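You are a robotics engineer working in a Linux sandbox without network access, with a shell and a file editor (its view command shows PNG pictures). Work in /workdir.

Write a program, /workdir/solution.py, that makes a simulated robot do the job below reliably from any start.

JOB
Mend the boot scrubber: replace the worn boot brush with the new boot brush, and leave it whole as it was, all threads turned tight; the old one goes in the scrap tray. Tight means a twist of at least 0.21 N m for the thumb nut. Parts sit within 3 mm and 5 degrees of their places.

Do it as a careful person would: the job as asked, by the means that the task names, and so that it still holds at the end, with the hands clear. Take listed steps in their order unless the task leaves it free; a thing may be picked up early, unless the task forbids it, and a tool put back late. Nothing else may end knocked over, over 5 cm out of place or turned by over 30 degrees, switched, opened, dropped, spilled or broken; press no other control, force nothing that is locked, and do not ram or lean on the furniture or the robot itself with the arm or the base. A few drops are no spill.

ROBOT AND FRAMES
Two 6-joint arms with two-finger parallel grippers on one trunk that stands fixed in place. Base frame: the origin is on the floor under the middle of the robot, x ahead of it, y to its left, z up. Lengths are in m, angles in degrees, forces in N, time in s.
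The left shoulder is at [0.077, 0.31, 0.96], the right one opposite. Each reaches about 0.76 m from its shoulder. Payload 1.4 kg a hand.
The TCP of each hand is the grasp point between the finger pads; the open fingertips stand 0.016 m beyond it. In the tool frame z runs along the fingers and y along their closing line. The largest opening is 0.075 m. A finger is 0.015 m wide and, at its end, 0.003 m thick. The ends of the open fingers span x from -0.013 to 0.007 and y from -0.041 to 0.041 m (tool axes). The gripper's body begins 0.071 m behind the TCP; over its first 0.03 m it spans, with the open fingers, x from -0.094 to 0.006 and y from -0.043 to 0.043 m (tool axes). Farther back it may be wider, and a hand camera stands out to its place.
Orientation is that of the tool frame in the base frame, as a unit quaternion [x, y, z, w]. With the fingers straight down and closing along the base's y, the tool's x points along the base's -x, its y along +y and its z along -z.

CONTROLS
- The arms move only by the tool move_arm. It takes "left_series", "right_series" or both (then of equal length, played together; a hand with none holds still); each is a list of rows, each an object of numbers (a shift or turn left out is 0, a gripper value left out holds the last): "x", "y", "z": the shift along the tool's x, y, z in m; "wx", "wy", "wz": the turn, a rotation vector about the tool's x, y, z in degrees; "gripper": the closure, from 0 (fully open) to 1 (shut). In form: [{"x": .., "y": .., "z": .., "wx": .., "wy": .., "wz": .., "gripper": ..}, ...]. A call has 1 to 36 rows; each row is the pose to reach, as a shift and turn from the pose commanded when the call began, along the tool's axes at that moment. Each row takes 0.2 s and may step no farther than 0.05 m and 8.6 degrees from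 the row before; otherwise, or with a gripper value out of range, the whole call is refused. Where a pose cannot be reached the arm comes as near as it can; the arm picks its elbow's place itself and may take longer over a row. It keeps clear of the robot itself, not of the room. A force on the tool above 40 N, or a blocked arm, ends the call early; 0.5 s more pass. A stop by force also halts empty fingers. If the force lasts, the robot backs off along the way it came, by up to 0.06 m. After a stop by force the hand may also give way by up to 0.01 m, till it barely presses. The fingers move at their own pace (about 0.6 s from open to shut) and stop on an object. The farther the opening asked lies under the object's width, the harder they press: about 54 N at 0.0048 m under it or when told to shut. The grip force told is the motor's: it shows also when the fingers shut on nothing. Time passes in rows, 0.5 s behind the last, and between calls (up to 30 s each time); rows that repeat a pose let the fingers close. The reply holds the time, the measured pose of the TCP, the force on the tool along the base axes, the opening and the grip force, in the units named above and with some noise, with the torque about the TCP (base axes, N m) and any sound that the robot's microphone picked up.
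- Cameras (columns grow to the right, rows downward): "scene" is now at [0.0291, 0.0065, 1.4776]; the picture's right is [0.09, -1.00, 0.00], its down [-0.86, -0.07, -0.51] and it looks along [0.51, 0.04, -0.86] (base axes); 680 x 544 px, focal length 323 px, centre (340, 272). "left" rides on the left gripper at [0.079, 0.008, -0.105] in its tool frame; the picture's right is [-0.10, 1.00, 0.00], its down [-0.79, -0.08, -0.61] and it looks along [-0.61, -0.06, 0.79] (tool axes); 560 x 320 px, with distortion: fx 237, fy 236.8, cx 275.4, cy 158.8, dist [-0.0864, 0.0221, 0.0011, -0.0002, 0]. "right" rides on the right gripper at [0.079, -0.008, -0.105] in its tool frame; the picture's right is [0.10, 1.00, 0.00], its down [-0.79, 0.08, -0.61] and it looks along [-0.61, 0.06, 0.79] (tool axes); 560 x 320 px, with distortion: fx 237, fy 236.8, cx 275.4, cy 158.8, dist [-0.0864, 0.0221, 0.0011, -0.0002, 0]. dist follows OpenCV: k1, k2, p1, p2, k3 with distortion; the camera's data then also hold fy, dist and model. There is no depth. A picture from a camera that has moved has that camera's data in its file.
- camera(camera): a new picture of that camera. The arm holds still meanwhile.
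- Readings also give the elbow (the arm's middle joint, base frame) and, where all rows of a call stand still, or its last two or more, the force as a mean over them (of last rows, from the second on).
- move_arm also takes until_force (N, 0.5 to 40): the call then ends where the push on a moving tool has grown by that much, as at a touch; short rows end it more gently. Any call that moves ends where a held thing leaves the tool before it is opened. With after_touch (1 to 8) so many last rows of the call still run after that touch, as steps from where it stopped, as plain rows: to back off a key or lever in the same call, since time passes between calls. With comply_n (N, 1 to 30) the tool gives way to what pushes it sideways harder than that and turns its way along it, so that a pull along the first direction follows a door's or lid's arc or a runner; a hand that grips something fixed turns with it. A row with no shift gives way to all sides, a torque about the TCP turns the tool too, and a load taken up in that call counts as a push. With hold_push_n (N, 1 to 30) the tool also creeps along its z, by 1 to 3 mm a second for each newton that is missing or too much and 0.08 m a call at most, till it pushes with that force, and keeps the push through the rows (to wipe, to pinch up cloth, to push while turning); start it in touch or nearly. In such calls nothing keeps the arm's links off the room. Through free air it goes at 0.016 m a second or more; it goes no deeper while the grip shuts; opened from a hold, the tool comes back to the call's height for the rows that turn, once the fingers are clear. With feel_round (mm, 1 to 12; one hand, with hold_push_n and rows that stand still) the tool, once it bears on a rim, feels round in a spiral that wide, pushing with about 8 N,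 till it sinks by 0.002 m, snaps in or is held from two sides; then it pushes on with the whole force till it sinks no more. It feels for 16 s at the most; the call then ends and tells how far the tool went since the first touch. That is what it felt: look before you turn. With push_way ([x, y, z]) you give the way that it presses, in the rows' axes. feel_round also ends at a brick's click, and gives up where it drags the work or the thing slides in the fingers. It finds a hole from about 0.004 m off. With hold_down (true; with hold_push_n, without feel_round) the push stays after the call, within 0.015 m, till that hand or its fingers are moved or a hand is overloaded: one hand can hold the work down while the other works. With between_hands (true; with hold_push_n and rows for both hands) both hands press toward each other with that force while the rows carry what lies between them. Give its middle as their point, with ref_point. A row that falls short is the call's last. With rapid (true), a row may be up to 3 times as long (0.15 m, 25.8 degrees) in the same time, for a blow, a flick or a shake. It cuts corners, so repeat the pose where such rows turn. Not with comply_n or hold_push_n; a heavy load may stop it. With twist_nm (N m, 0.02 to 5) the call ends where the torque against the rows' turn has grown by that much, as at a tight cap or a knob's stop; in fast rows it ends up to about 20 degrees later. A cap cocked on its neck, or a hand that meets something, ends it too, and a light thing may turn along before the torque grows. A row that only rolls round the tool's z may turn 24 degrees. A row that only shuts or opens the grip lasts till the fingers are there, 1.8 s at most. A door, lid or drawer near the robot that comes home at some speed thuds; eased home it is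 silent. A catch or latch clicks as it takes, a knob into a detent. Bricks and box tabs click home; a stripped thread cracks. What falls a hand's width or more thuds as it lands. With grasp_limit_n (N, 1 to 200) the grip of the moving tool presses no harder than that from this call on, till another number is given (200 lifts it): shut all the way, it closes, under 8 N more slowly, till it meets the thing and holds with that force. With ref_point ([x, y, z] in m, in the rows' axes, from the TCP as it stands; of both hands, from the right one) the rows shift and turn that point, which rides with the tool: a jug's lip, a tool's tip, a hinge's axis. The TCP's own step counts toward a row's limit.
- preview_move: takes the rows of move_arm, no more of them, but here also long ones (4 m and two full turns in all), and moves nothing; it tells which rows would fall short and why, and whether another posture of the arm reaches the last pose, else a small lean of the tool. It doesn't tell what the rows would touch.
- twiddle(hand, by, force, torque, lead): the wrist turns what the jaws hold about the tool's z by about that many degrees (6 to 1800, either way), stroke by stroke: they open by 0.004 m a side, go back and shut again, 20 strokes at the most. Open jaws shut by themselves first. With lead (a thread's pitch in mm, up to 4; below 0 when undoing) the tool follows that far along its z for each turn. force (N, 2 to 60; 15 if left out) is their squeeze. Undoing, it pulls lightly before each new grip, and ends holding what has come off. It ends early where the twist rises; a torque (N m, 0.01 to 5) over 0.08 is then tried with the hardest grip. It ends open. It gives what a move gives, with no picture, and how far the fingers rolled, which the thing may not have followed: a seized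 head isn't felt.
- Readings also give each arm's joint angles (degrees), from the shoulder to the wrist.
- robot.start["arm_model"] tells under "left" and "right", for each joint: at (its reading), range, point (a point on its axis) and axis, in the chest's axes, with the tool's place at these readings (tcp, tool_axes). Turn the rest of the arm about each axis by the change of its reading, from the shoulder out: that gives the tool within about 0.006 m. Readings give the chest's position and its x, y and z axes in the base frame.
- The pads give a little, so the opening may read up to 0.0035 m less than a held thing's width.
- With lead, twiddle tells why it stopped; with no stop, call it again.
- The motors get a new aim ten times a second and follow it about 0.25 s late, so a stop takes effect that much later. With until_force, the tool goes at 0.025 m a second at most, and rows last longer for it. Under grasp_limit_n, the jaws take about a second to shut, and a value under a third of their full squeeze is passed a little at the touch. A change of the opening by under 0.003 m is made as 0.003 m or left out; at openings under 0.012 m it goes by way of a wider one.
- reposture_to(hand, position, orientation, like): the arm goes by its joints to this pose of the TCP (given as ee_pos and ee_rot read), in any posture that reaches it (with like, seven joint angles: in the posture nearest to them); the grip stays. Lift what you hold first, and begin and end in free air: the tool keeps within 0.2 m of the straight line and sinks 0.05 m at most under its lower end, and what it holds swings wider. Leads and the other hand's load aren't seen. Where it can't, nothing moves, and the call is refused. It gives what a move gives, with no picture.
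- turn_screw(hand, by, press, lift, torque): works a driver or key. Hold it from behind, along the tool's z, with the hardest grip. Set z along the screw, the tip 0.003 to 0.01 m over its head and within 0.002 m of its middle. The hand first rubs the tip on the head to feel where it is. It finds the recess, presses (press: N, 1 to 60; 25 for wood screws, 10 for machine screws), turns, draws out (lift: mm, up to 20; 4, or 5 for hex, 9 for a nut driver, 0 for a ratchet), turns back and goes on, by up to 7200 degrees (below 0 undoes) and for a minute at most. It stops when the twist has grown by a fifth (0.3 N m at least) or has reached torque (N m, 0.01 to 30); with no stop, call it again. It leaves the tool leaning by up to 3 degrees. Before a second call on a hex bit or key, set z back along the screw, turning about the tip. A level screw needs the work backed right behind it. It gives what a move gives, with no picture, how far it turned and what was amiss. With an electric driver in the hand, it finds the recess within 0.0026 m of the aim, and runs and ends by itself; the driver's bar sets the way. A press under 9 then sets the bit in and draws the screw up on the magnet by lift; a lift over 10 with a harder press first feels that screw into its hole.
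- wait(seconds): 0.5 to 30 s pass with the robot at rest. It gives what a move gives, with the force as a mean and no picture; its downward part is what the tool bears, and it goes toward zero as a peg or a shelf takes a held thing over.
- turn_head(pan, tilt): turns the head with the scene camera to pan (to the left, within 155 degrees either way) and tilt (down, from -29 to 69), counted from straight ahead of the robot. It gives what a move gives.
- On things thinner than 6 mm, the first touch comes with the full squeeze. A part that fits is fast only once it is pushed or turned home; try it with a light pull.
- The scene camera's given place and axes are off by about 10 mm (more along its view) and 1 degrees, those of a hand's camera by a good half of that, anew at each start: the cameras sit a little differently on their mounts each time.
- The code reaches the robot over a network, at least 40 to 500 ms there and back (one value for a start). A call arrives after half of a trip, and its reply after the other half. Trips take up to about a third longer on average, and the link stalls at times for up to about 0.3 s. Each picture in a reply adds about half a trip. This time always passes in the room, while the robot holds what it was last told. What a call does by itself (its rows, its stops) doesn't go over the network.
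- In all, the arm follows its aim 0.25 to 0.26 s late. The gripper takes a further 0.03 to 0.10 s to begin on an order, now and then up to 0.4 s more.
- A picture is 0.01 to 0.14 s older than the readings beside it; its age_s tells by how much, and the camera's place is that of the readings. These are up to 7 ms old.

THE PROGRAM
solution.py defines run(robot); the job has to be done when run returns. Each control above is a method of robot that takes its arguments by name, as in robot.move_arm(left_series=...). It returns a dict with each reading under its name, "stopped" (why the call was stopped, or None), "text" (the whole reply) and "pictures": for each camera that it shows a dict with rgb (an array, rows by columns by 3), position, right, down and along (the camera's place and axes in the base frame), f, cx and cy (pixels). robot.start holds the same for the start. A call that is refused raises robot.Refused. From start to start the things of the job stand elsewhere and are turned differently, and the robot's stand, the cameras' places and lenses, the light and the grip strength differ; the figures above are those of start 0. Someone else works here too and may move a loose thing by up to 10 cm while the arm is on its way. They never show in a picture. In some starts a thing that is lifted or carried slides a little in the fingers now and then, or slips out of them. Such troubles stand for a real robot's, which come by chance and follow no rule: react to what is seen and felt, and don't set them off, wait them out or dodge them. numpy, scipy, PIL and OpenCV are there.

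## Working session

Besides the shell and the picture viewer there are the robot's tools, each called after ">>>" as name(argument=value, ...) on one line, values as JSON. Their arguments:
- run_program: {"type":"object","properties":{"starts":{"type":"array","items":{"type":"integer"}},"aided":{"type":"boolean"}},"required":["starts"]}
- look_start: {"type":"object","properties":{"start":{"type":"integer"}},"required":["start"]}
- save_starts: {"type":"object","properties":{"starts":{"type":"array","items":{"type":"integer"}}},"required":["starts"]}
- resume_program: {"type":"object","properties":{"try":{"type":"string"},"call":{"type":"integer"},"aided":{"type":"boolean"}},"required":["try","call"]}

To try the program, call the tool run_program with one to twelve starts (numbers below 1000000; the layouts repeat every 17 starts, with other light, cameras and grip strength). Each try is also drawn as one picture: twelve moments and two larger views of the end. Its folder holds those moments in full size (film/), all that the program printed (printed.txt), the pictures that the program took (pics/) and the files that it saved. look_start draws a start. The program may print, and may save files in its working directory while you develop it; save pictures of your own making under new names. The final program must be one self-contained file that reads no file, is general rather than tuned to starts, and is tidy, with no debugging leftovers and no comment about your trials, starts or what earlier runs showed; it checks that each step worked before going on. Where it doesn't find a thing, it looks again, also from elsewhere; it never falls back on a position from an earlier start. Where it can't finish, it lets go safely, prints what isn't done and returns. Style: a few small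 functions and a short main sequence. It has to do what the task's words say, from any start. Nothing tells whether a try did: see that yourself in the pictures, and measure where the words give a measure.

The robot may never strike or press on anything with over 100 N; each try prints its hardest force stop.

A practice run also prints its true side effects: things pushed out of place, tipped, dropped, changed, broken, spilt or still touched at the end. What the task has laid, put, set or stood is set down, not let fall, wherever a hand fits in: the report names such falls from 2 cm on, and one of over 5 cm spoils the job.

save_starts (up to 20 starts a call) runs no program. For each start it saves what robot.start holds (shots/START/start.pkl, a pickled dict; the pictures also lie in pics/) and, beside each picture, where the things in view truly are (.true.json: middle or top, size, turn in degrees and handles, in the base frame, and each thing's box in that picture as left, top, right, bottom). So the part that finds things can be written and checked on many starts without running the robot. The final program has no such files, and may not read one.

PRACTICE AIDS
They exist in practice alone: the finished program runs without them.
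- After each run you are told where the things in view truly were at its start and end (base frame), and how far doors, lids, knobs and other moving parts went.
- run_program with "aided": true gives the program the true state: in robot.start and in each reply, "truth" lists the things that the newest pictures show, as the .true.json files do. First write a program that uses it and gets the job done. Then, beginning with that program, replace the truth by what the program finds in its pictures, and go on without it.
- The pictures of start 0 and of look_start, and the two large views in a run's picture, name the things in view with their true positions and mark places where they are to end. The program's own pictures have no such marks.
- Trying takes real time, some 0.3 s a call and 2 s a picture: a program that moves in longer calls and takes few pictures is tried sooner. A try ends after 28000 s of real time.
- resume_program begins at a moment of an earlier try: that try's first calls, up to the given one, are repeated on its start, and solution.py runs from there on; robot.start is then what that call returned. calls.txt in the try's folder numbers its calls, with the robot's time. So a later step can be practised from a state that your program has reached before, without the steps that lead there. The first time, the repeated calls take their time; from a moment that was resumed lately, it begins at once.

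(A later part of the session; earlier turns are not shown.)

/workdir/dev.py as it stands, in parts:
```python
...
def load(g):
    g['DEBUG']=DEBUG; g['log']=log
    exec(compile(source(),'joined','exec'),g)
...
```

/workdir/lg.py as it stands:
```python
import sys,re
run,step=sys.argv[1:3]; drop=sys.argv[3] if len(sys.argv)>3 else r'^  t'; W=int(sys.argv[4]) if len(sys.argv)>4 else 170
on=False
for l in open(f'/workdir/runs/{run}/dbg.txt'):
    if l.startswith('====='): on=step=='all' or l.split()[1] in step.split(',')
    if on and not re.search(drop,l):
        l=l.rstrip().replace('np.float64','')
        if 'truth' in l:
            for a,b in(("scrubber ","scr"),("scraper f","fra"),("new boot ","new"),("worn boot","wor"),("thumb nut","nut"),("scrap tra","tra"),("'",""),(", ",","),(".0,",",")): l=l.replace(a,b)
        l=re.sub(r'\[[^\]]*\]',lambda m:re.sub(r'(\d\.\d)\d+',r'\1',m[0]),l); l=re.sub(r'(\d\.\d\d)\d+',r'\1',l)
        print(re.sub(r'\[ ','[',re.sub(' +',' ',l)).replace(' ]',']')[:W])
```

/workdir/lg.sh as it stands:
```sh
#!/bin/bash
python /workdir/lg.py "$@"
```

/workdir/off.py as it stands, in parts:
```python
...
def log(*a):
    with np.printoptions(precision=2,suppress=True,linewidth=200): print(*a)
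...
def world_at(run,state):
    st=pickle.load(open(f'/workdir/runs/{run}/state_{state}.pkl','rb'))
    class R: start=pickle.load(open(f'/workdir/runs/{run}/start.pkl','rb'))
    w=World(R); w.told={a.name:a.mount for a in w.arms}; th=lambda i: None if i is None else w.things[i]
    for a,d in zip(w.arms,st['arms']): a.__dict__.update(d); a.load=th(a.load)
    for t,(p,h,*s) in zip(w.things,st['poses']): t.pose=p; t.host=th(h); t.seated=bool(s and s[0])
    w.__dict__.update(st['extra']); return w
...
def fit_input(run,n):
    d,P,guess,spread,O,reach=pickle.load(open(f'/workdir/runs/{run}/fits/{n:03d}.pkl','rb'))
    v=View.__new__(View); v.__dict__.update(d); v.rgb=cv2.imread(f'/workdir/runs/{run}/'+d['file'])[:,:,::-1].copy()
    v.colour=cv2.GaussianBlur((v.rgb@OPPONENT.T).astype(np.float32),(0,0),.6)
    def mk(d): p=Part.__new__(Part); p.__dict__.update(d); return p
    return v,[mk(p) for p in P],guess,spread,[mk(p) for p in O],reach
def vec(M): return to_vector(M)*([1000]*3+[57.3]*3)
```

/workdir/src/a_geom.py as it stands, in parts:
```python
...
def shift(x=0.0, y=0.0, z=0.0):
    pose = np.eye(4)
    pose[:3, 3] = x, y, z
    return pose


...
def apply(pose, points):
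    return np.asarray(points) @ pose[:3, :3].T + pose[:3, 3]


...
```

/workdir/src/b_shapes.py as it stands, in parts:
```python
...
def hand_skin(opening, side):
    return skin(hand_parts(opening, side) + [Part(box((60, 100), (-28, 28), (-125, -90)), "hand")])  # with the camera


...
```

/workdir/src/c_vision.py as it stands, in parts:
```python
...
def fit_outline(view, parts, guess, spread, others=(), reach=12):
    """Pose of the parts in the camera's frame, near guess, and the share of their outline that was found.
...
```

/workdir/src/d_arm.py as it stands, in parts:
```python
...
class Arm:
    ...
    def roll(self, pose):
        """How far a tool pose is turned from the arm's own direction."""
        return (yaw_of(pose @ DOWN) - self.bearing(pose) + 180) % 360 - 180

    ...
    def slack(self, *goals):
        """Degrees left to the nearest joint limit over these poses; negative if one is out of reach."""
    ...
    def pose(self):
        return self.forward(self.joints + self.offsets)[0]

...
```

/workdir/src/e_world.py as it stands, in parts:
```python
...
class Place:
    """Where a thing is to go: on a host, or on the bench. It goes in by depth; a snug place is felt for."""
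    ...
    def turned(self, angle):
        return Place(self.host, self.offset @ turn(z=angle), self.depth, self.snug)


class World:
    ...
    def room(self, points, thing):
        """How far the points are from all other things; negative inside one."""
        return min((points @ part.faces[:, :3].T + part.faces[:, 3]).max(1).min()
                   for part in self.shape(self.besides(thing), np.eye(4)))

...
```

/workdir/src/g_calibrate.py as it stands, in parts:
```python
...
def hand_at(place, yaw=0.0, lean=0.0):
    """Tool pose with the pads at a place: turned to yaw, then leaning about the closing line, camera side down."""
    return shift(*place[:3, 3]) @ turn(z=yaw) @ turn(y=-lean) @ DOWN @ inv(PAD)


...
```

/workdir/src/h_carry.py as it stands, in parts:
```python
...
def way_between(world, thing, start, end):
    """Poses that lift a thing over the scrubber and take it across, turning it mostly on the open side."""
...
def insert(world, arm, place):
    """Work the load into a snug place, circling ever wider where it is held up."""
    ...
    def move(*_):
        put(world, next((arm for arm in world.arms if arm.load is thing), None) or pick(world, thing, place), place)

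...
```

View /workdir/runs/021_start47/film.png

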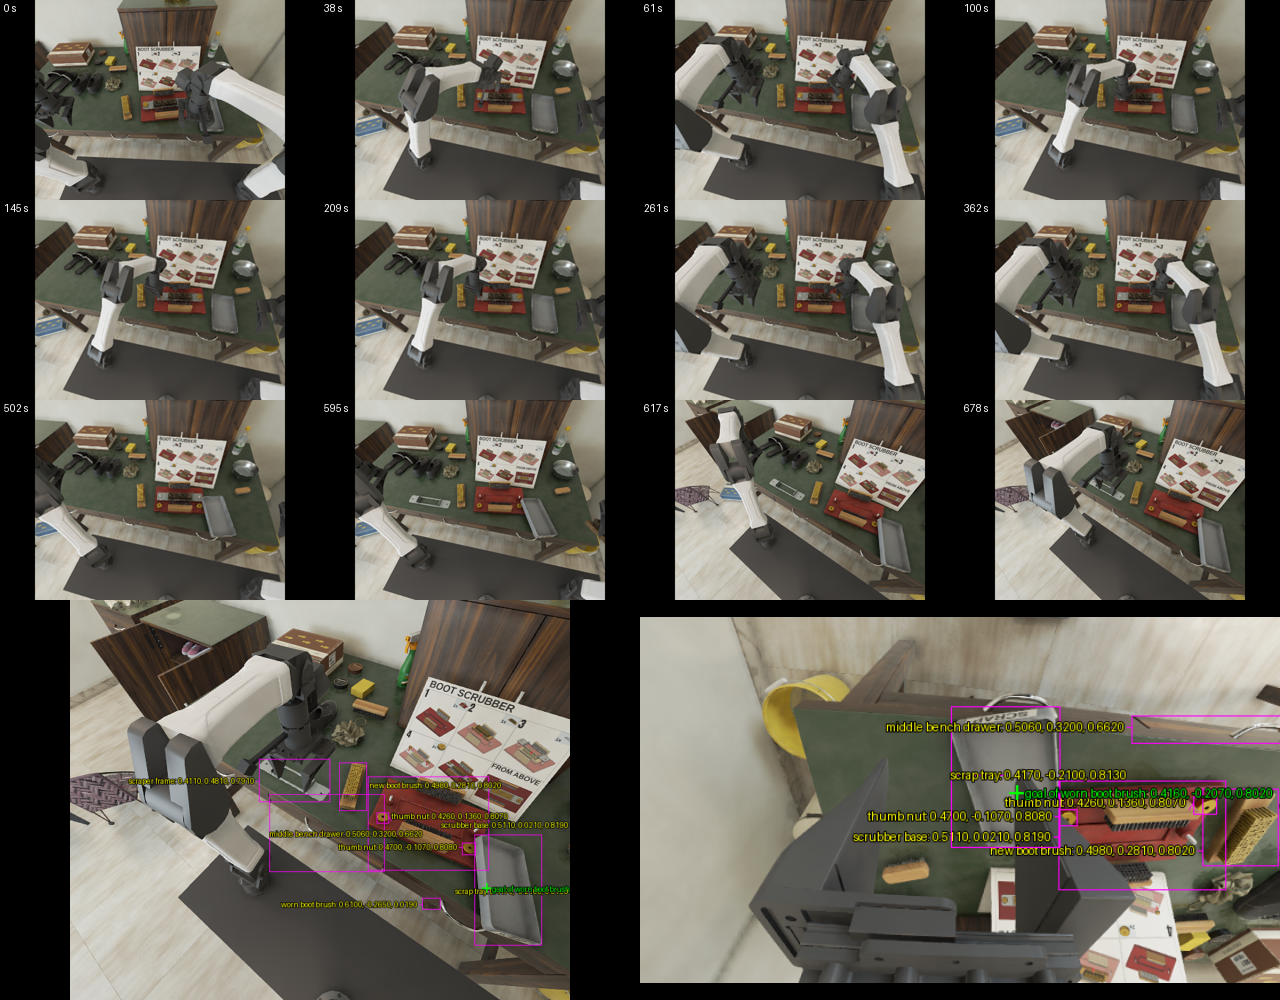

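```bash
cd /workdir; ./lg.sh 021_start47 2 '^cand|^look.* 0\.[0-4]|^  t|^lower' 210 | head -50;  ./lg.sh 021_start47 2 XX 150 | grep -B7 -m1 MISHAP
```

```text
===== 2 take off the right nut
strokes right 10 -83.33 83.33
look scrubber 0.96 [0.7 4.5 -0.2 -0.4 -0.2 1.1] fit (78, 214)
pull 1.97
pull 2.78
pull -0.54
pull 5.82
MISHAP the right nut is held awkwardly
 truth 207 (scr,511,21,819,-82,0) (new,498,281,802,-161,0) (fra,512,21,828,-82,0) (nut,426,136,807,-138,0) (nut,531,-105,845,82,1) (wor,511,21,818,-82,0) (tra,462,-251,795,-90,0)
plan right nut right 15 0 -7.83 -6.17
MISHAP the fingers missed the right nut
 truth 226 (scr,511,21,819,-82,0) (new,498,281,802,-161,0) (fra,512,21,828,-82,0) (nut,426,136,807,-138,0) (nut,564,-167,788,-5,0) (wor,511,21,818,-82,0) (tra,475,-242,795,-93,0)
plan right nut right 15 0 -8.16 -6.17
look right nut 0.74 [1.0 0.8 -0.2 -0.0 2.5 -0.0] fit (102, 39)
put right nut True 8.0
 truth 260 (scr,511,21,819,-82,0) (new,498,281,802,-161,0) (fra,511,21,828,-82,0) (nut,426,136,807,-138,0) (nut,470,-107,807,18,0) (wor,511,21,818,-82,0) (tra,421,-209,816,-72,9)
== saved 2 call 260
 t405.1 r n 3 [529.7 -101.4 848.4] F [-1.9 -1.1 0.3] Tz -0.01 w 49.0 g 0.0
 t406.3 r n 1 [528.9 -101.8 848.2] F [5.3 3.3 4.2] Tz -0.03 w 31.5 g 60.4
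 t409.2 r n 10 [530.6 -105.9 848.5] F [-10.9 -4.9 -1.4] Tz -0.08 w 31.5 g 59.9 {'rapid': True}
 t410.2 r n 1 [531.1 -109.5 854.0] F [-6. -2.1 -1.5] Tz -0.04 w 31.5 g 60.1
pull 5.82
 t411.4 r n 2 [534.0 -109.5 858.5] F [6.8 3.1 -0.1] Tz 0.01 w 31.5 g 60.2
look right nut 0.97 [-0.5 0.6 0.3 -0.0 -0.2 0.] fit (80, 39)
MISHAP the right nut is held awkwardly
```

```bash
cd /workdir; ./lg.sh 021_start47 2 '^cand|^look.* 0\.[0-4]' 130 | sed -n '/^pull 1.97/,$p' | grep -v "^lower" | awk 'NR<16 || NR>27' | head -64
```

```text
pull 1.97
 t364.6 r n 1 [532.4 -108.7 847.4] F [11. 6. 1.3] Tz -0.05 w 31.5 g 59.9
 t366.3 r n 1 [532.0 -108.1 846.8] F [1.3 0. -0.2] Tz -0.04 w 48.6 g 0.1
 t369.4 r n 11 [528.6 -102.9 844.7] F [-5. -1.9 -0.2] Tz 0.03 w 48.6 g 0.2 {'rapid': True}
 t371.1 r n 1 [528.4 -103.2 842.4] F [2.7 2. 0.3] Tz 0.06 w 30.4 g 59.7
 t374.1 r n 10 [530.9 -108.5 843.5] F [4.5 2.1 -1.] Tz -0.11 w 29.6 g 55.6 {'rapid': True}
 t375.2 r n 1 [531.2 -109.6 845.2] F [-10. -2.9 -7.] Tz 0.02 w 29.6 g 55.8
pull 2.78
 t376.2 r n 1 [532.3 -109.1 845.3] F [8.3 4.4 -1.3] Tz -0.01 w 29.6 g 56.1
 t378.3 r n 1 [531.8 -108.5 844.2] F [0.7 -0.1 0.1] Tz 0.02 w 48.6 g 0.1
 t381.3 r n 11 [531.1 -102.0 848.2] F [3.4 1.2 0.] Tz 0.02 w 48.6 g 0.1 {'rapid': True}
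 t382.8 r n 3 [527.3 -104.8 845.6] F [-6.1 -1.7 -0.8] Tz 0.01 w 48.6 g 0.0
 t384.2 r n 3 [528.5 -103.8 844.8] F [5.5 2.1 0.3] Tz -0.03 w 48.6 g 0.1
 t385.7 r n 3 [529.2 -103.8 846.6] F [-2.2 0.1 -1.5] Tz 0.0 w 48.6 g 0.0
 t387.4 r n 1 [530.1 -103.4 847.9] F [-5.7 -1.8 0.4] Tz -0.06 w 31.2 g 60.1
 t409.2 r n 10 [530.6 -105.9 848.5] F [-10.9 -4.9 -1.4] Tz -0.08 w 31.5 g 59.9 {'rapid': True}
 t410.2 r n 1 [531.1 -109.5 854.0] F [-6. -2.1 -1.5] Tz -0.04 w 31.5 g 60.1
pull 5.82
 t411.4 r n 2 [534.0 -109.5 858.5] F [6.8 3.1 -0.1] Tz 0.01 w 31.5 g 60.2
MISHAP the right nut is held awkwardly
 truth 207 (scr,511,21,819,-82,0) (new,498,281,802,-161,0) (fra,512,21,828,-82,0) (nut,426,136,807,-138,0) (nut,531,-105,845,82,1)
 t413.8 r n 2 [533.9 -109.7 858.0] F [-3.1 -1.1 -0.6] Tz -0.01 w 31.5 g 59.7
 t415.2 r n 3 [533.7 -109.5 857.1] F [4.8 2.3 1.7] Tz 0.03 w 31.5 g 60.1
 t416.3 r n 1 [532.8 -108.7 858.1] F [-2.9 -1.2 -1.5] Tz -0.01 w 31.5 g 60.3
 t417.5 r n 1 [532.9 -108.6 856.0] F [5.6 2.1 0.] Tz -0.01 w 48.6 g 0.0
 t419.2 r n 4 [532.9 -110.3 907.3] F [-6.8 -3.5 -1.9] Tz -0.01 w 48.6 g 0.1
 t421.5 r n 7 [530.2 -107.4 969.4] F [5.3 2.3 0.7] Tz 0.07 w 48.6 g 0.1 {'rapid': True}
plan right nut right 15 0 -7.83 -6.17
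 t424.2 r n 1 [531.8 -107.2 973.3] F [0.8 0.3 0.7] Tz 0.04 w 48.6 g 0.1
 t425.7 r n 3 [554.8 -178.0 907.7] F [5.8 1.4 2.2] Tz 0.07 w 48.6 g 0.2 {'rapid': True}
 t428.0 r n 5 [556.7 -175.4 838.0] F [2.1 0.7 1.6] Tz 0.04 w 48.6 g 0.1
 t430.6 r n 6 [556.7 -173.8 826.7] F [-4.8 -1.9 6.2] Tz -0.01 w 48.6 g 0.4
 t432.5 r n 5 [556.8 -173.8 826.3] F [-2.7 -0.8 6.6] Tz -0.01 w 48.6 g 0.1
 t434.4 r n 5 [557.0 -173.3 825.8] F [-0.7 -0.5 9.] Tz 0.0 w 48.6 g 0.2
 t436.3 r n 5 [557.2 -173.1 825.3] F [2.9 1.3 12.8] Tz -0.04 w 48.6 g 0.2
 t438.2 r n 5 [557.9 -174.4 825.] F [-1.6 -1.4 12.9] Tz -0.02 w 48.6 g 0.3
 t439.9 r n 4 [558.3 -175.3 824.] F [-0.9 0.1 18.6] Tz -0.15 w 48.6 g 0.2
 t441.3 r n 1 [571.6 -181.1 824.5] F [-3.8 -2.6 15.7] Tz -0.09 w 0.0 g 46.1
MISHAP the fingers missed the right nut
 truth 226 (scr,511,21,819,-82,0) (new,498,281,802,-161,0) (fra,512,21,828,-82,0) (nut,426,136,807,-138,0) (nut,564,-167,788,-5,0)
 t442.8 r n 1 [578.3 -158.8 825.7] F [-4.7 0.5 14.6] Tz -0.06 w 74.5 g 0.1
 t444.7 r n 5 [586.8 -160.5 875.4] F [-10. -2.8 -1.7] Tz 0.0 w 74.7 g 0.1
 t446.5 r n 4 [587.6 -160.6 904.3] F [-6.2 -2.1 -0.8] Tz -0.04 w 74.7 g 0.0
 t447.8 r n 2 [558.4 -172.8 966.6] F [-2.2 0.3 1.1] Tz -0.09 w 74.7 g 0.1 {'rapid': True}
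plan right nut right 15 0 -8.16 -6.17
 t451.0 r n 1 [556.1 -172.7 967.6] F [-3.1 -1. -2.2] Tz -0.08 w 48.6 g 0.1
 t452.4 r n 2 [552.9 -174.7 904.9] F [5.4 1.4 0.9] Tz 0.05 w 48.6 g 0.0 {'rapid': True}
 t454.8 r n 5 [560.7 -170.9 842.7] F [0.6 -0.4 1.7] Tz -0.02 w 48.6 g 0.0
 t457.4 r n 6 [559.8 -171.2 817.4] F [1.2 0.2 1.3] Tz 0.06 w 48.6 g 0.2
 t458.9 r n 3 [556.9 -170.8 814.4] F [2.2 0.2 -0.3] Tz -0.04 w 48.6 g 0.1
 t460.3 r n 3 [556.1 -170.9 813.0] F [6.2 1.6 -0.1] Tz 0.01 w 48.6 g 0.0
 t462.0 r n 4 [554.8 -170.6 815.2] F [4.4 0.7 -1.9] Tz 0.05 w 48.6 g 0.1
 t463.4 r n 3 [555.2 -170.3 816.2] F [0.7 1. -1.1] Tz -0.03 w 48.6 g 0.0
 t464.9 r n 3 [558.3 -169.8 807.9] F [-1.1 0.4 1.5] Tz 0.0 w 48.6 g 0.0
 t470.7 r n 1 [560.2 -169.0 806.4] F [0.6 -0.5 2.6] Tz -0.08 w 32.1 g 60.1
 t473.8 r n 11 [558.1 -168.4 874.6] F [-10.3 -3. -4.5] Tz 0.02 w 32.1 g 60.0
look right nut 0.74 [1.0 0.8 -0.2 -0.0 2.5 -0.0] fit (102, 39)
 t476.6 r n 7 [464.8 -113.7 899.2] F [6.5 2.6 -0.9] Tz 0.06 w 32.1 g 59.7
 t479.4 r n 6 [461.9 -112.4 844.9] F [-0.4 -1.4 -1.1] Tz 0.07 w 32.1 g 59.8
 t481.0 r n 4 [463.0 -114.6 843.8] F [-0.9 -0.2 0.8] Tz -0.02 w 32.1 g 60.3
 t482.7 r n 4 [462.7 -112.7 843.8] F [0.7 0.3 2.] Tz 0.06 w 32.1 g 60.3
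 t484.4 r n 4 [463.6 -114.5 843.3] F [-2.8 -0.8 2.2] Tz 0.02 w 32.1 g 59.5
 t486.0 r n 4 [462.9 -112.9 843.3] F [-2. -0.1 4.1] Tz -0.01 w 32.1 g 59.9
 t488.1 r n 3 [463.8 -114.9 842.4] F [0.9 0.3 6.7] Tz -0.05 w 32.1 g 60.3
```

```bash
cd /workdir; cat > tmp/a.py <<'E'
import sys; sys.path.insert(0,'/workdir')
from off import *
R='021_start47'; w=world_at(R,1); a=w.arms[1]
M=pickle.load(open(f'runs/{R}/moves.pkl','rb')); m=[m for m in M if abs(m[8]-411.4)<.06][0]; a.joints=m[2]
v,P,g,sp,O,r=fit_input(R,79); B=v.pose@fit_outline(v,P,g,sp,O,r)[0]; w.move(w.base,B)
v,P,g,sp,O,r=fit_input(R,80); nut=w.nuts[1]; nut.host=None; nut.pose=v.pose@fit_outline(v,P,g,sp,O,r)[0]; g=inv(nut.pose)@a.pose
log(np.degrees(a.joints),np.degrees(a.offsets),a.roll(a.pose),a.pose[:3,3],vec(inv(hand_at(shift(0,0,nut.hold)))@g),vec(inv(B)@nut.pose))
pl=Place(w.base,shift(.125,-.068,PLATE_TOP))
for t in nut.turns:
    e=pl.turned(t).pose
    print(t,round(a.roll(e@g)),round(a.slack(e@g)),round(1000*w.room(apply(e@g,hand_skin(nut.opening,-1)),nut)),[round(a.slack(p@g)) for p in way_between(w,nut,nut.pose,e)])
E
python tmp/a.py; ./lg.sh 021_start47 0 '^  t|^look|^cand'
```

```text
[ 23.79  69.27  23.05  87.33  79.82 -82.25] [-0.34 -0.53  0.92 -0.7   0.14 -0.23] 84.03935115633527 [ 0.53 -0.11  0.86] [  0.02   0.17  -0.2   -0.84 -10.01  -0.06] [ 126.07    2.32   58.11    0.27    0.43 -172.53]
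0 -106 13 5 [-5, 6, 8, -7, -40, -40, 13]
20 -86 33 5 [-5, 7, 14, 21, 27, 29, 24]
40 -66 36 5 [-5, 7, 14, 21, 27, 30, 27]
60 -46 39 5 [-5, 7, 14, 20, 26, 30, 30]
80 -26 40 5 [-5, 7, 13, 19, 25, 30, 31]
100 -6 41 5 [-5, 7, 13, 18, 24, 29, 32]
120 14 40 5 [-5, 7, 12, 17, 22, 27, 31]
140 34 38 5 [-5, 7, 12, 17, 21, 25, 29]
160 54 35 5 [-5, 7, 12, 16, 19, 23, 27]
180 74 32 5 [-5, 6, 11, 15, 18, 21, 23]
200 94 26 5 [-5, 6, 11, 14, 16, 18, 20]
220 114 5 5 [-5, 6, 10, 13, 15, 15, 5]
240 134 -15 5 [-5, 6, 10, 12, 13, 1, -15]
260 154 -35 5 [-5, 6, 10, 11, 5, -13, -35]
280 174 -55 5 [-5, 6, 9, 10, -4, -27, -55]
300 -166 -48 5 [-5, 6, 9, 8, -13, -41, -48]
320 -146 -28 5 [-5, 6, 8, 3, -22, -55, -28]
340 -126 -7 5 [-5, 6, 8, -2, -31, -55, -7]
===== 0 find the parts
mount 0.94 [-6.9 -0.1 -0.4 -3.0 -5.7 -7.8]
mount 0.95 [-0.0 3.4 -3.9 -6.7 5.4 6.0]
cal [-0.9 0.1 -0.0 0.4 0.4 2.8] [-29.3 -6.8 -0.1 0.0 -0.0 -77.6] 0.12
cal [0.1 0.2 -0.2 0.8 1.6 7.7] [-27.1 -9.4 -0.1 -0. -0.0 -7.9] 0.56
cal [0.3 0.1 0.0 0.6 1.7 8.1] [-26.5 -10.0 -0.1 -0.0 -0.0 -4.1] 0.60
cal [0.1 -0.6 1.3 0.0 1.5 7.8] [-28.7 -11.1 -0.0 -0.0 -0.0 -6.9] 2.39
cal [0.2 -0.8 1.6 0.0 1.6 8.] [-29.2 -12.1 0.2 -0.0 -0.1 -5.4] 2.48
cal [-0.1 0.0 0.0 -0.5 0.2 0.2] [-1.0 9. 0.1 -0.0 -0.0 8.0] 0.11
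cal [-0.2 0.1 -0.2 -0.4 0.2 0.1] [-1.3 9.5 0.0 -0.0 0.0 9.4] 0.80
cal [-0.3 0.1 -0.0 -0.4 0.2 -0.1] [-0.3 8.9 -0.1 0.0 0.1 13.4] 0.98
cal [-0.3 -0.3 0.7 -0.8 0.0 -0.4] [0.3 7.3 0.0 -0.0 0.1 15.7] 1.37
cal [-0.3 -0.5 0.9 -0.7 0.1 -0.2] [0.4 6.5 0.1 -0.0 0.2 14.2] 1.74
== saved 0 call 41
```

```bash
cd /workdir; for s in 35 40 49; do echo "#### $s"; ./lg.sh 021_start$s all '^cand|^lower' 175 | grep -B4 -A1 MISHAP | sed -E 's/\(nut[^)]*\) ?//g; s/\(tra.*//'; done
```

```text
#### 35
 t374.9 r n 6 [309.1 78.1 837.6] F [-2.7 -4.9 -0.5] Tz 0.0 w 69.6 g 0.1
 t376.1 r n 3 [309.5 78.8 836.3] F [-1. -2.6 0.1] Tz 0.04 w 69.6 g 0.1
 t377.3 r n 3 [309.1 78.9 820.9] F [-1.9 -3. 0.5] Tz 0.0 w 69.6 g 0.1
 t378.8 r n 1 [308.7 78.5 819.8] F [-0.9 -3.8 0.8] Tz 0.04 w 63.8 g 52.9
MISHAP the fingers missed the worn brush
 truth 227 (scr,303,86,819,-95,0) (new,388,396,802,9,0) (fra,266,470,791,-105,0) (wor,303,86,818,-95,0) 
--
 t440.1 l n 1 [351.9 395.7 803.2] F [0.9 1.8 2.9] Tz 0.01 w 51.5 g 52.4
 t442.9 l n 11 [350.2 395.9 886.8] F [-0.2 0.4 -2.5] Tz 0.01 w 52.6 g 0.1
look new brush 0.07 [2.3 0.0 0.2 -0.0 0.6 0.0] fit (103, 195)
 t444.1 l n 23 [351.6 396.6 890.4] F [0.9 0. 0.7] Tz 0.0 w 0.0 g 40.6 stopped in row 1 (left hand): the held thing left the tool; the commanded pose is now the measured one
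MISHAP the new brush slipped or met something
 truth 275 (scr,303,86,819,-95,0) (new,362,393,804,21,1) (fra,266,470,791,-105,0) (wor,359,-178,803,-177,0) 
#### 40
look scrubber 0.65 [-0.2 -0.8 0.8 -0.4 -0.0 0.2] fit (89, 243)
 t385.3 r n 6 [393.2 39. 838.1] F [-3.7 -4.3 -0.4] Tz 0.01 w 69.6 g 0.1
 t386.5 r n 3 [394.8 39.3 824.6] F [-0.1 0.8 1.] Tz 0.02 w 69.6 g 0.1
 t388.1 r n 1 [394.4 39.3 822.3] F [1.1 1.4 2.6] Tz 0.08 w 63.6 g 54.6
MISHAP the fingers missed the worn brush
 truth 225 (scr,396,43,819,-97,0) (new,345,279,802,-168,0) (fra,335,502,791,-90,0) (wor,396,43,818,-97,0) 
--
 t416.9 r n 1 [392.5 39.6 824.8] F [-1.9 -2.7 1.4] Tz 0.03 w 51.3 g 55.1
 t419.3 r n 9 [391.3 36.9 886.3] F [0.2 -0.1 -2.9] Tz 0.02 w 51.3 g 54.5
look worn brush 0.92 [0.2 0.9 -1.2 -0.0 -0.7 0.0] fit (94, 53)
 t422.0 r n 19 [390.8 -88.2 899.9] F [-1. -0.6 0.1] Tz -0.02 w 0.0 g 26.9 stopped in row 7 (right hand): the held thing left the tool; the commanded pose is now the measured o
MISHAP the worn brush slipped or met something
 truth 245 (scr,396,43,819,-97,0) (new,345,279,802,-168,0) (fra,335,502,791,-90,0) (wor,392,-15,842,-100,15) 
#### 49
 t254.8 l n 9 [497.5 28.0 908.4] F [-9.2 4.4 -1.9] Tz 0.06 w 48.6 g 0.0 {'rapid': True}
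look scrubber 0.95 [0.9 3.2 0.3 0.3 -0.6 0.3] fit (78, 202)
 t256.4 l n 3 [499.5 26.8 863.6] F [-1.6 0.3 -0.8] Tz 0.01 w 48.6 g 0.1
look scrubber 0.95 [2.6 8.3 6.0 1.2 -0.7 -0.0] fit (79, 239)
MISHAP a place is out of reach
 truth 164 (scr,532,142,819,-104,0) (new,519,381,802,168,0) (fra,532,142,828,-104,0) (wor,532,142,818,-104,0) 
--
look scrubber 0.63 [-2.1 -1.4 1.6 0.0 0.3 -0.1] fit (96, 276)
 t508.9 r n 6 [520.5 98.7 832.8] F [-5.1 -3.9 0.6] Tz 0.05 w 70.0 g 0.0
 t510.1 r n 3 [520.2 97.3 817.7] F [-0.2 -0.1 0.3] Tz 0.03 w 70.0 g 0.0
 t511.6 r n 1 [520.3 97.6 817.] F [-4.8 -4.1 0.6] Tz 0.01 w 63.6 g 51.7
MISHAP the fingers missed the worn brush
 truth 337 (scr,532,142,819,-104,0) (new,519,381,802,168,0) (fra,526,550,791,-45,0) (wor,532,142,818,-104,0) 
--
aligned [-0.0 -1.8 13.5]
 truth 435 (scr,532,142,819,-104,0) (new,545,189,842,76,13) (fra,526,550,791,-45,0) (wor,547,-200,803,178,0) 
 t665.9 l n 2 [538.6 191.1 823.3] F [-1.7 -3.5 32.2] Tz 0.01 w 51.7 g 52.1
 t667.2 l n 3 [540.1 190.9 835.4] F [1.2 -0.2 2.2] Tz -0.05 w 51.7 g 51.7 stops so far: 1 stopped in row 3 (left hand): the arm was blocked; the commanded pose is now the meas
MISHAP the new brush slipped or met something
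 truth 437 (scr,532,142,819,-104,0) (new,544,189,842,75,13) (fra,526,550,791,-45,0) (wor,547,-200,803,178,0) 
--
look scrubber 0.61 [0.2 -0.2 -0.2 -0.9 0.4 -0.4] fit (177, 419)
look new brush 0.7 [-1.0 5.7 4.3 4.7 -0.1 0.1] fit (178, 214)
put new brush True 9.1
 truth 534 (scr,532,142,819,-104,0) (new,536,141,824,76,7) (fra,526,550,791,-45,0) (wor,547,-200,803,178,0) 
MISHAP the new brush does not lie in its place
 truth 534 (scr,532,142,819,-104,0) (new,536,141,824,76,7) (fra,526,550,791,-45,0) (wor,547,-200,803,178,0) 
--
 t881.4 l n 4 [530.3 543.2 806.4] F [0. -0.1 -1.5] Tz -0.02 w 75.1 g 0.1 stops so far: 1
 t882.6 l n 3 [531.1 548.3 798.4] F [-0.6 -1.5 1.1] Tz 0.04 w 75.1 g 0.1 stops so far: 1
 t884.1 l n 1 [531.1 548.1 799.1] F [4.3 2.7 3.5] Tz -0.02 w 59.2 g 52.1 stops so far: 1
 t885.2 l n 11 [533.1 548.7 822.6] F [0.5 0.4 -1.9] Tz -0.08 w 0.0 g 39.9 stops so far: 1 stopped in row 3 (left hand): the held thing left the tool; the commanded pose is now
MISHAP the scraper frame slipped or met something
 truth 581 (scr,532,142,819,-104,0) (new,532,142,821,76,0) (fra,529,554,791,-44,0) (wor,547,-200,803,178,0) 
```

```bash
cd /workdir && ls && wc -l src/* && cat src/a_geom.py src/b_shapes.py
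```

```text
__pycache__
bal.py
det.py
dev.py
dims.py
ed.py
exp1.py
exp2.py
kin.py
lg.py
lg.sh
lib0.py
mont.py
off.py
pics
plantest.py
res.sh
runs
shots
solution.py
src
start0
t1.py
t2.py
t3.py
t4.py
t5.py
t6.py
t7.py
t8.py
tmp
top.py
vis0.py
   78 src/a_geom.py
   96 src/b_shapes.py
  172 src/c_vision.py
  164 src/d_arm.py
  111 src/e_world.py
  159 src/g_calibrate.py
  232 src/h_carry.py
   96 src/i_nuts.py
   27 src/z_main.py
 1135 total
from copy import copy
from functools import cache
from itertools import product

import cv2
import numpy as np
from numpy.linalg import inv, norm
from scipy.optimize import least_squares
from scipy.spatial import ConvexHull
from scipy.spatial.transform import Rotation


class Failed(Exception):
    """A step did not work and cannot be made good."""


class Mishap(Failed):
    """A step did not work; it can be tried again after a new look."""


# ---------------------------------------------------------------- poses (4 x 4 matrices)

def shift(x=0.0, y=0.0, z=0.0):
    pose = np.eye(4)
    pose[:3, 3] = x, y, z
    return pose


def from_vector(v):
    """Pose from a shift and a rotation vector."""
    pose = shift(*v[:3])
    pose[:3, :3] = cv2.Rodrigues(np.array(v[3:], float))[0]
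    return pose


def to_vector(pose):
    return np.r_[pose[:3, 3], Rotation.from_matrix(pose[:3, :3]).as_rotvec()]


def turn(x=0.0, y=0.0, z=0.0):
    return from_vector(np.radians([0, 0, 0, x, y, z]))


def from_axes(axes, position):
    pose = shift(*position)
    pose[:3, :3] = Rotation.from_matrix(np.transpose(axes)).as_matrix()
    return pose


def apply(pose, points):
    return np.asarray(points) @ pose[:3, :3].T + pose[:3, 3]


def yaw_of(pose):
    return np.degrees(np.arctan2(pose[1, 0], pose[0, 0]))


def tilt_of(pose):
    return np.degrees(np.arccos(np.clip(pose[2, 2], -1, 1)))


def level(pose):
    return shift(*pose[:3, 3]) @ turn(z=yaw_of(pose))


def gap(a, b):
    """Distance (m) and angle (degrees) between two poses."""
    v = to_vector(inv(a) @ b)
    return norm(v[:3]), np.degrees(norm(v[3:]))


def between(a, b, t):
    return a @ from_vector(to_vector(inv(a) @ b) * t)


DOWN = turn(y=180)  # fingers down, hand camera on the robot's side


# ---------------------------------------------------------------- shapes of the things (mm)

COLOURS = dict(red=(160, 62, 56), wood=(210, 160, 98), brass=(160, 125, 30), steel=(150, 150, 143),
               black=(55, 54, 54), mud=(75, 62, 48), tan=(105, 82, 52), straw=(185, 145, 45), stalk=(210, 190, 135),
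               grey=(135, 137, 140), hand=(85, 85, 87), bench=(82, 90, 74), pale=(190, 190, 185))
OPPONENT = np.array([[1, -1, 0], [0, 1, -1], [0.1, 0.2, 0.1]])  # red-green, yellow-blue, brightness


class Part:
    """A convex piece of one colour. Only a sharp one has an outline worth fitting."""

    def __init__(self, corners_mm, colour, sharp=True):
        self.corners = np.array(corners_mm, float) / 1000
        self.faces = np.unique(ConvexHull(self.corners).equations.round(7), axis=0)
        self.colour, self.sharp = OPPONENT @ COLOURS[colour], sharp

    def at(self, pose):
        moved = copy(self)
        moved.corners, moved.faces = apply(pose, self.corners), self.faces @ inv(pose)
        return moved


def skin(parts):
    """Points along the edges of the parts, some millimetres apart."""
    sides = [part.corners[corners[:2]] for part in parts for corners in ConvexHull(part.corners).simplices]
    return np.vstack([np.linspace(a, b, int(norm(a - b) / 0.006) + 2) for a, b in sides])


def box(xs, ys, zs, bevel=0.0):
    signs = np.array([[i, j, k] for i in (-1, 1) for j in (-1, 1) for k in (-1, 1)])
    middle, half = np.mean([xs, ys, zs], 1), np.ptp([xs, ys, zs], axis=1) / 2
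    ways = np.vstack([np.eye(3), (1 - np.eye(3)) * 0.707]) if bevel else [np.zeros(3)]
    return np.vstack([middle + signs * (half - bevel + bevel * way) for way in ways])


def drum(rings, x=0.0):
    a = np.linspace(0, 2 * np.pi, 32, endpoint=False)
    return np.vstack([np.c_[x + r * np.cos(a), r * np.sin(a), np.full(32, z)] for r, z in rings])


def hand_parts(opening, side):
    """The fingers and the gripper's body in the tool frame; the two hands mirror each other."""
    waist = [(7.4, 5.9, -12.8), (7.4, 0.3, -12.8), (-27.5, 0.3, -12.8), (-27.5, 3.9, -12.8)]
    tip = waist + [(x, y, 11.7) for x in (7.4, -1) for y in (-0.1, 1.9)] + [(-5.3, -0.1, 15.2)]
    pieces = [(box((-4, 5.9), (-20, 34.8), (-76, -64.2)) - [0, opening * 500, 0]) * [1, -side, 1]]
    for way, shoulder, (x, y, z) in ((side, (7.4, 22.2, -52.4), (4.5, 24.1, -70.1)),
                                     (-side, (7.4, 23.4, -55.5), (7.4, 23.8, -63.2))):
        root = waist + [shoulder, (x, y, z), (x, 5, z), (-58.3, 2.7, -47.1), (-80, 5, z), (-80, y, z)]
        pieces += [(np.array(piece) + [0, opening * 500, 0]) * [1, way, 1] for piece in (tip, root)]
    return [Part(piece, "hand") for piece in pieces] + [Part(box((-90, 1), (-42, 42), (-100, -68)), "hand", False)]


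@cache
def hand_skin(opening, side):
    return skin(hand_parts(opening, side) + [Part(box((60, 100), (-28, 28), (-125, -90)), "hand")])  # with the camera


def base_parts():
    parts = [Part(box((-160, 160), (-100, 100), (4, 18.3), 1.5), "red"),
             Part(box((-140, 140), (-80, 80), (-20, 18)), "bench", False),
             Part(box((-100, 100), (-31, 31), (18, 23.5)), "red", False)]
    for s in (-1, 1):
        parts += [Part(box((-70, 70), (84.4 * s, 98.2 * s), (18, 77.9), 2), "wood"),
                  Part(box((-62, 62), (60 * s, 85 * s), (38, 76)), "black", False),
                  Part(drum([(11, 18), (11, 36.5)], 125 * s), "red"),
                  Part(drum([(4, 36), (4, 55.5), (2.5, 57)], 125 * s), "steel")]
    return parts


def frame_parts():
    end = np.array([(x, s * y, z) for x, y in ((74.7, 30), (137, 30), (145, 22)) for s in (-1, 1) for z in (0, 3)])
    pieces = end, box((-75, 75), (22.3, 30), (0, 3)), box((77, 79.8), (-26.8, 26.8), (3, 23.6))
    holes = [Part(drum([(4.5, 3), (4.5, 3.1)], 125 * s), "black") for s in (-1, 1)]
    return [Part(piece * [s, s, 1], "steel") for piece in pieces for s in (-1, 1)] + holes


def nut_parts():
    """The side mirrors what is around it, so only the top has an outline."""
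    return [Part(drum([(15.5, 6.7), (15.5, 16.5)]), "brass", False), Part(drum([(15.5, 16.5), (15.2, 17)]), "brass"),
            Part(drum([(4.2, 17), (4.2, 17.1)]), "black")]


def brush_parts(worn):
    board = box((-95, 95), (-26, 26), (0, 18.3), 1.2)
    if worn:
        return [Part(board, "tan"), Part(box((-69, 69), (-20, 20), (18, 39)), "mud", False)]
    return [Part(board, "wood"), Part(box((-69, 69), (-18.5, 18.5), (18, 43)), "stalk", False),
            Part(box((-69, 69), (-18.5, 18.5), (43, 43.3)), "straw")]


def tray_parts():
    return ([Part(box((-65, 65), (-120, 120), (0, 4)), "grey")]
            + [Part(box((62 * s, 65 * s), (-120, 120), (0, 30)), "grey") for s in (-1, 1)]
            + [Part(box((-65, 65), (117 * s, 120 * s), (0, 30)), "grey") for s in (-1, 1)])
```

```bash
cd /workdir && cat src/c_vision.py
```

```text
# ---------------------------------------------------------------- fitting shapes to pictures

CELL = 0.003  # the grain of maps of the bench


class View:
    """A picture with its lens and the camera's pose."""

    def __init__(self, picture):
        self.rgb, self.hand = picture["rgb"], []
        self.pose = from_axes([picture[k] for k in ("right", "down", "along")], picture["position"])
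        self.focal = np.array([picture["f"], picture.get("fy", picture["f"])])
        self.centre = np.array([picture["cx"], picture["cy"]])
        self.lens = np.array(picture.get("dist", np.zeros(5)), float)
        self.colour = cv2.GaussianBlur((self.rgb @ OPPONENT.T).astype(np.float32), (0, 0), 0.6)

    def pixels(self, points):
        x, y = np.moveaxis(points[..., :2] / np.maximum(points[..., 2:], 1e-3), -1, 0)
        k1, k2, p1, p2, k3 = self.lens
        r = np.minimum(x * x + y * y, 4)
        g = 1 + r * (k1 + r * (k2 + r * k3))
        return np.stack([x * g + 2 * p1 * x * y + p2 * (r + 2 * x * x),
                         y * g + 2 * p2 * x * y + p1 * (r + 2 * y * y)], -1) * self.focal + self.centre

    def shows(self, points, margin=4):
        uv = self.pixels(points)
        return ((uv > margin) & (uv < np.array(self.rgb.shape[1::-1]) - margin - 1)).all(-1) & (points[..., 2] > 0.02)

    def sample(self, uv):
        return cv2.remap(self.colour, uv.astype(np.float32), None, cv2.INTER_LINEAR, borderMode=cv2.BORDER_REPLICATE)

    def from_above(self, middle, cells):
        """The picture as a map of the plane through middle, so many cells to each side; and what it covers."""
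        x, y = np.mgrid[-cells:cells + 1, -cells:cells + 1][::-1] * CELL
        points = apply(inv(self.pose) @ middle, np.stack([x, y, 0 * x], -1))
        return self.sample(self.pixels(points)), self.shows(points)


def depth_to(part, rays):
    """How far each ray from the origin goes before it enters the part (infinite if it misses)."""
    slope = rays @ part.faces[:, :3].T
    reach = -part.faces[:, 3] / np.where(slope == 0, 1e-12, slope)
    enter, leave = np.where(slope < 0, reach, -np.inf).max(1), np.where(slope >= 0, reach, np.inf).min(1)
    return np.where((enter < leave) & (leave > 0), enter, np.inf)


def outline(part, step):
    """Points on the part's outline as seen from the origin, step radians apart, with outward normals."""
    points, towards = part.corners, -part.faces[np.argmax(part.faces[:, 3]), :3]
    if not part.sharp or (points @ towards).min() <= 0:
        return np.zeros((0, 6))
    flat = points @ np.linalg.svd([towards])[2][1:].T / (points @ towards)[:, None]
    start = points[cv2.convexHull((flat * 1000).astype(np.float32), returnPoints=False)[:, 0]]
    end = np.roll(start, -1, axis=0)
    normals = np.cross(start, end)
    length = norm(normals, axis=1) / norm(start, axis=1) / norm(end, axis=1)
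    ends = np.cumsum(length)
    at = np.arange(step / 2, ends[-1], step)
    k = np.searchsorted(ends, at)
    t = ((ends[k] - at) / length[k])[:, None]
    normals = normals[k] / norm(normals[k], axis=1, keepdims=True)
    return np.c_[start[k] * t + end[k] * (1 - t), -normals * np.sign(normals @ points.mean(0))[:, None]]


def visible_edges(view, parts, others):
    """Outline points that nothing hides, their normals in the picture, and the colours to both sides.

    Where nothing known lies behind a point, it may be the dark bench or something pale."""
    pixel, scene = 1 / view.focal[0], parts + others
    rims = [outline(part, 3 * pixel) for part in parts]
    owner, rims = np.repeat(np.arange(len(parts)), [len(r) for r in rims]), np.vstack(rims)
    seen = view.shows(rims[:, :3])
    points, outward, owner = rims[seen, :3], rims[seen, 3:], owner[seen]
    rays = points / norm(points, axis=1, keepdims=True)
    inside, outside = (np.array([depth_to(part, rays + s * 1.5 * pixel * outward) for part in scene]) for s in (-1, 1))
    colours = np.array([part.colour for part in scene])
    behind = np.array([np.where(np.isfinite(outside.min(0))[:, None], colours[outside.argmin(0)], OPPONENT @ COLOURS[ground])
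                       for ground in ("bench", "pale")])
    keep = ((inside.argmin(0) == owner) & np.isfinite(inside.min(0)) & (outside.min(0) > norm(points, axis=1) - 0.004)
            & (norm(colours[owner] - behind, axis=2).max(0) > 20))
    uv = view.pixels(points)
    normal = (view.pixels(points + 1e-4 * np.cross(outward, rays)) - uv)[:, ::-1] * [1, -1]
    normal *= np.sign(((view.pixels(points + 1e-4 * outward) - uv) * normal).sum(1, keepdims=True))
    return points[keep], normal[keep] / norm(normal[keep], axis=1, keepdims=True), colours[owner[keep]], behind[:, keep]


def match_edges(view, uv, normal, front, behind, reach):
    """Search along each normal for the expected colour step, in light or shade: where it is, and how clear."""
    along = np.arange(-reach - 1, reach + 1.01, 0.5)
    lines = uv[:, None] + along[:, None] * normal[:, None]
    colour = np.mean([view.sample(lines + side * normal[:, None, ::-1] * [1, -1]) for side in (-1.5, 0, 1.5)], 0)
    step = (front - behind)[:, :, None]
    size = np.maximum(norm(step, axis=3, keepdims=True), 20)
    light = np.clip((colour[:, :-4] + colour[:, 4:])[..., 2] / (front + behind)[..., 2:], 0.4, 1.3)
    change = (colour[:, :-4] - colour[:, 4:]) / size
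    like = (change * step / size).sum(3)
    unlike = np.sqrt(np.maximum((change ** 2).sum(3) - like ** 2, 0))
    left, middle, right, along = like[..., :-2], like[..., 1:-1], like[..., 2:], along[3:-3]
    score = np.minimum((like - unlike / 2) / light, 0.35)[..., 1:-1] * (1 - 0.4 * (along / reach) ** 2)
    score = np.where((middle >= left) & (middle > right), score, -1)
    best = score.max(2).argmax(0), np.arange(len(uv)), score.max(0).argmax(1)
    fine = (left - right)[best] / np.minimum((left + right - 2 * middle)[best], -1e-6) / 4
    return uv + (along[best[2]] + np.clip(fine, -0.5, 0.5))[:, None] * normal, np.clip((score[best] - 0.06) / 0.15, 0, 1)


def fit_outline(view, parts, guess, spread, others=(), reach=12):
    """Pose of the parts in the camera's frame, near guess, and the share of their outline that was found.

    spread is the doubt about guess, in mm and degrees along the parts' own axes."""
    DEBUG("input", view, parts, guess, spread, others, reach)
    prior = np.diag(np.r_[np.array(spread[:3]) / 1000, np.radians(spread[3:])] ** -2.0)
    pose, nudges = guess, [from_vector(e) for e in np.eye(6) * 1e-5]
    for reach in np.r_[np.geomspace(reach, 4, 3 + int(reach / 5)), 4]:
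        points, normal, front, behind = visible_edges(view, [part.at(pose) for part in parts], list(others))
        if len(points) < 10:
            return guess, 0.0
        found, clear = match_edges(view, view.pixels(points), normal, front, behind, reach)
        local, blur = apply(inv(pose), points), np.maximum(0.6, 0.0004 * view.focal[0] / points[:, 2])

        def misses(at):
            return ((view.pixels(apply(at, local)) - found) * normal).sum(1)

        for scale in np.maximum(blur, reach / np.array([[2], [4], [6], [8]])):
            miss = misses(pose)
            slope = np.array([misses(pose @ nudge) - miss for nudge in nudges]) * 1e5
            weighted = slope * clear / (scale ** 2 + miss ** 2) / 4
            pull = weighted @ miss + prior @ to_vector(inv(guess) @ pose)
            pose = pose @ from_vector(-np.linalg.solve(weighted @ slope.T + prior, pull))
    DEBUG("fit", view, view.pixels(apply(pose, local)), (clear > 0.2) & (abs(misses(pose)) < 2 * blur))
    return pose, np.mean((clear > 0.2) & (abs(misses(pose)) < 2 * blur))


def plan_of(parts):
    """A map of the parts with a rim of bare bench."""
    half = (abs(np.vstack([part.corners for part in parts])[:, :2]).max(0) / CELL).astype(int) + 4
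    plan = np.full((*(2 * half[::-1] + 1), 3), OPPONENT @ COLOURS["bench"], np.float32)
    for part in sorted(parts, key=lambda part: part.corners[:, 2].max()):
        rim = cv2.convexHull(np.int32(np.round(part.corners[:, :2] / CELL + half)))
        cv2.fillConvexPoly(plan, rim, part.colour.tolist())
    return cv2.GaussianBlur(plan, (0, 0), 1)


def likely_places(view, parts, middle, radius, count=6):
    """Level poses within radius of middle where the picture is most like the parts, the best first."""
    plan, height = plan_of(parts), np.mean([part.corners[:, 2].max() for part in parts])
    contrast, found = np.sum((plan - plan.mean((0, 1))) ** 2), []
    for yaw in range(0, 180 if plan.shape[0] != plan.shape[1] else 1, 6):
        seen = view.from_above(middle @ turn(z=yaw) @ shift(z=height), int(radius / CELL) + max(plan.shape) // 2)[0]
        likeness, strength = (cv2.matchTemplate(seen, plan, way) for way in (cv2.TM_CCOEFF_NORMED, cv2.TM_CCOEFF))
        score = likeness * np.clip(strength / contrast / 0.25, 0, 1)
        for cell in np.argwhere((score == cv2.dilate(score, np.ones((9, 9)))) & (score > 0.2)):
            x, y = (cell - np.array(score.shape) // 2)[::-1] * CELL
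            if np.hypot(x, y) < radius:
                found.append((score[tuple(cell)], middle @ turn(z=yaw) @ shift(x, y)))
    places = []
    for score, pose in sorted(found, key=lambda f: -f[0]):
        if len(places) < count and all(gap(pose, other)[0] > 0.025 for _, other in places):
            places.append((score, pose))
    return places


def bare_bench(view, middle, cells):
    """A map of how far each spot of the plain green bench top is from anything else."""
    seen, covered = view.from_above(middle, cells)
    rgb = seen @ inv(OPPONENT).T / np.percentile(view.rgb, 88, axis=(0, 1))
    tone = cv2.GaussianBlur(np.log(np.maximum(rgb, 0.01)), (0, 0), 1.5)
    green = covered & (tone @ [-0.5, 1, -0.5] > 0.06)
    rough = cv2.morphologyEx(tone.mean(2), cv2.MORPH_GRADIENT, np.ones((3, 3))) > 0.13
    bare = green & ~rough & (abs(tone - np.median(tone[green], 0)).max(2) < 0.4)
    return cv2.distanceTransform(cv2.medianBlur(np.uint8(bare), 5), cv2.DIST_L2, 5) * CELL
```

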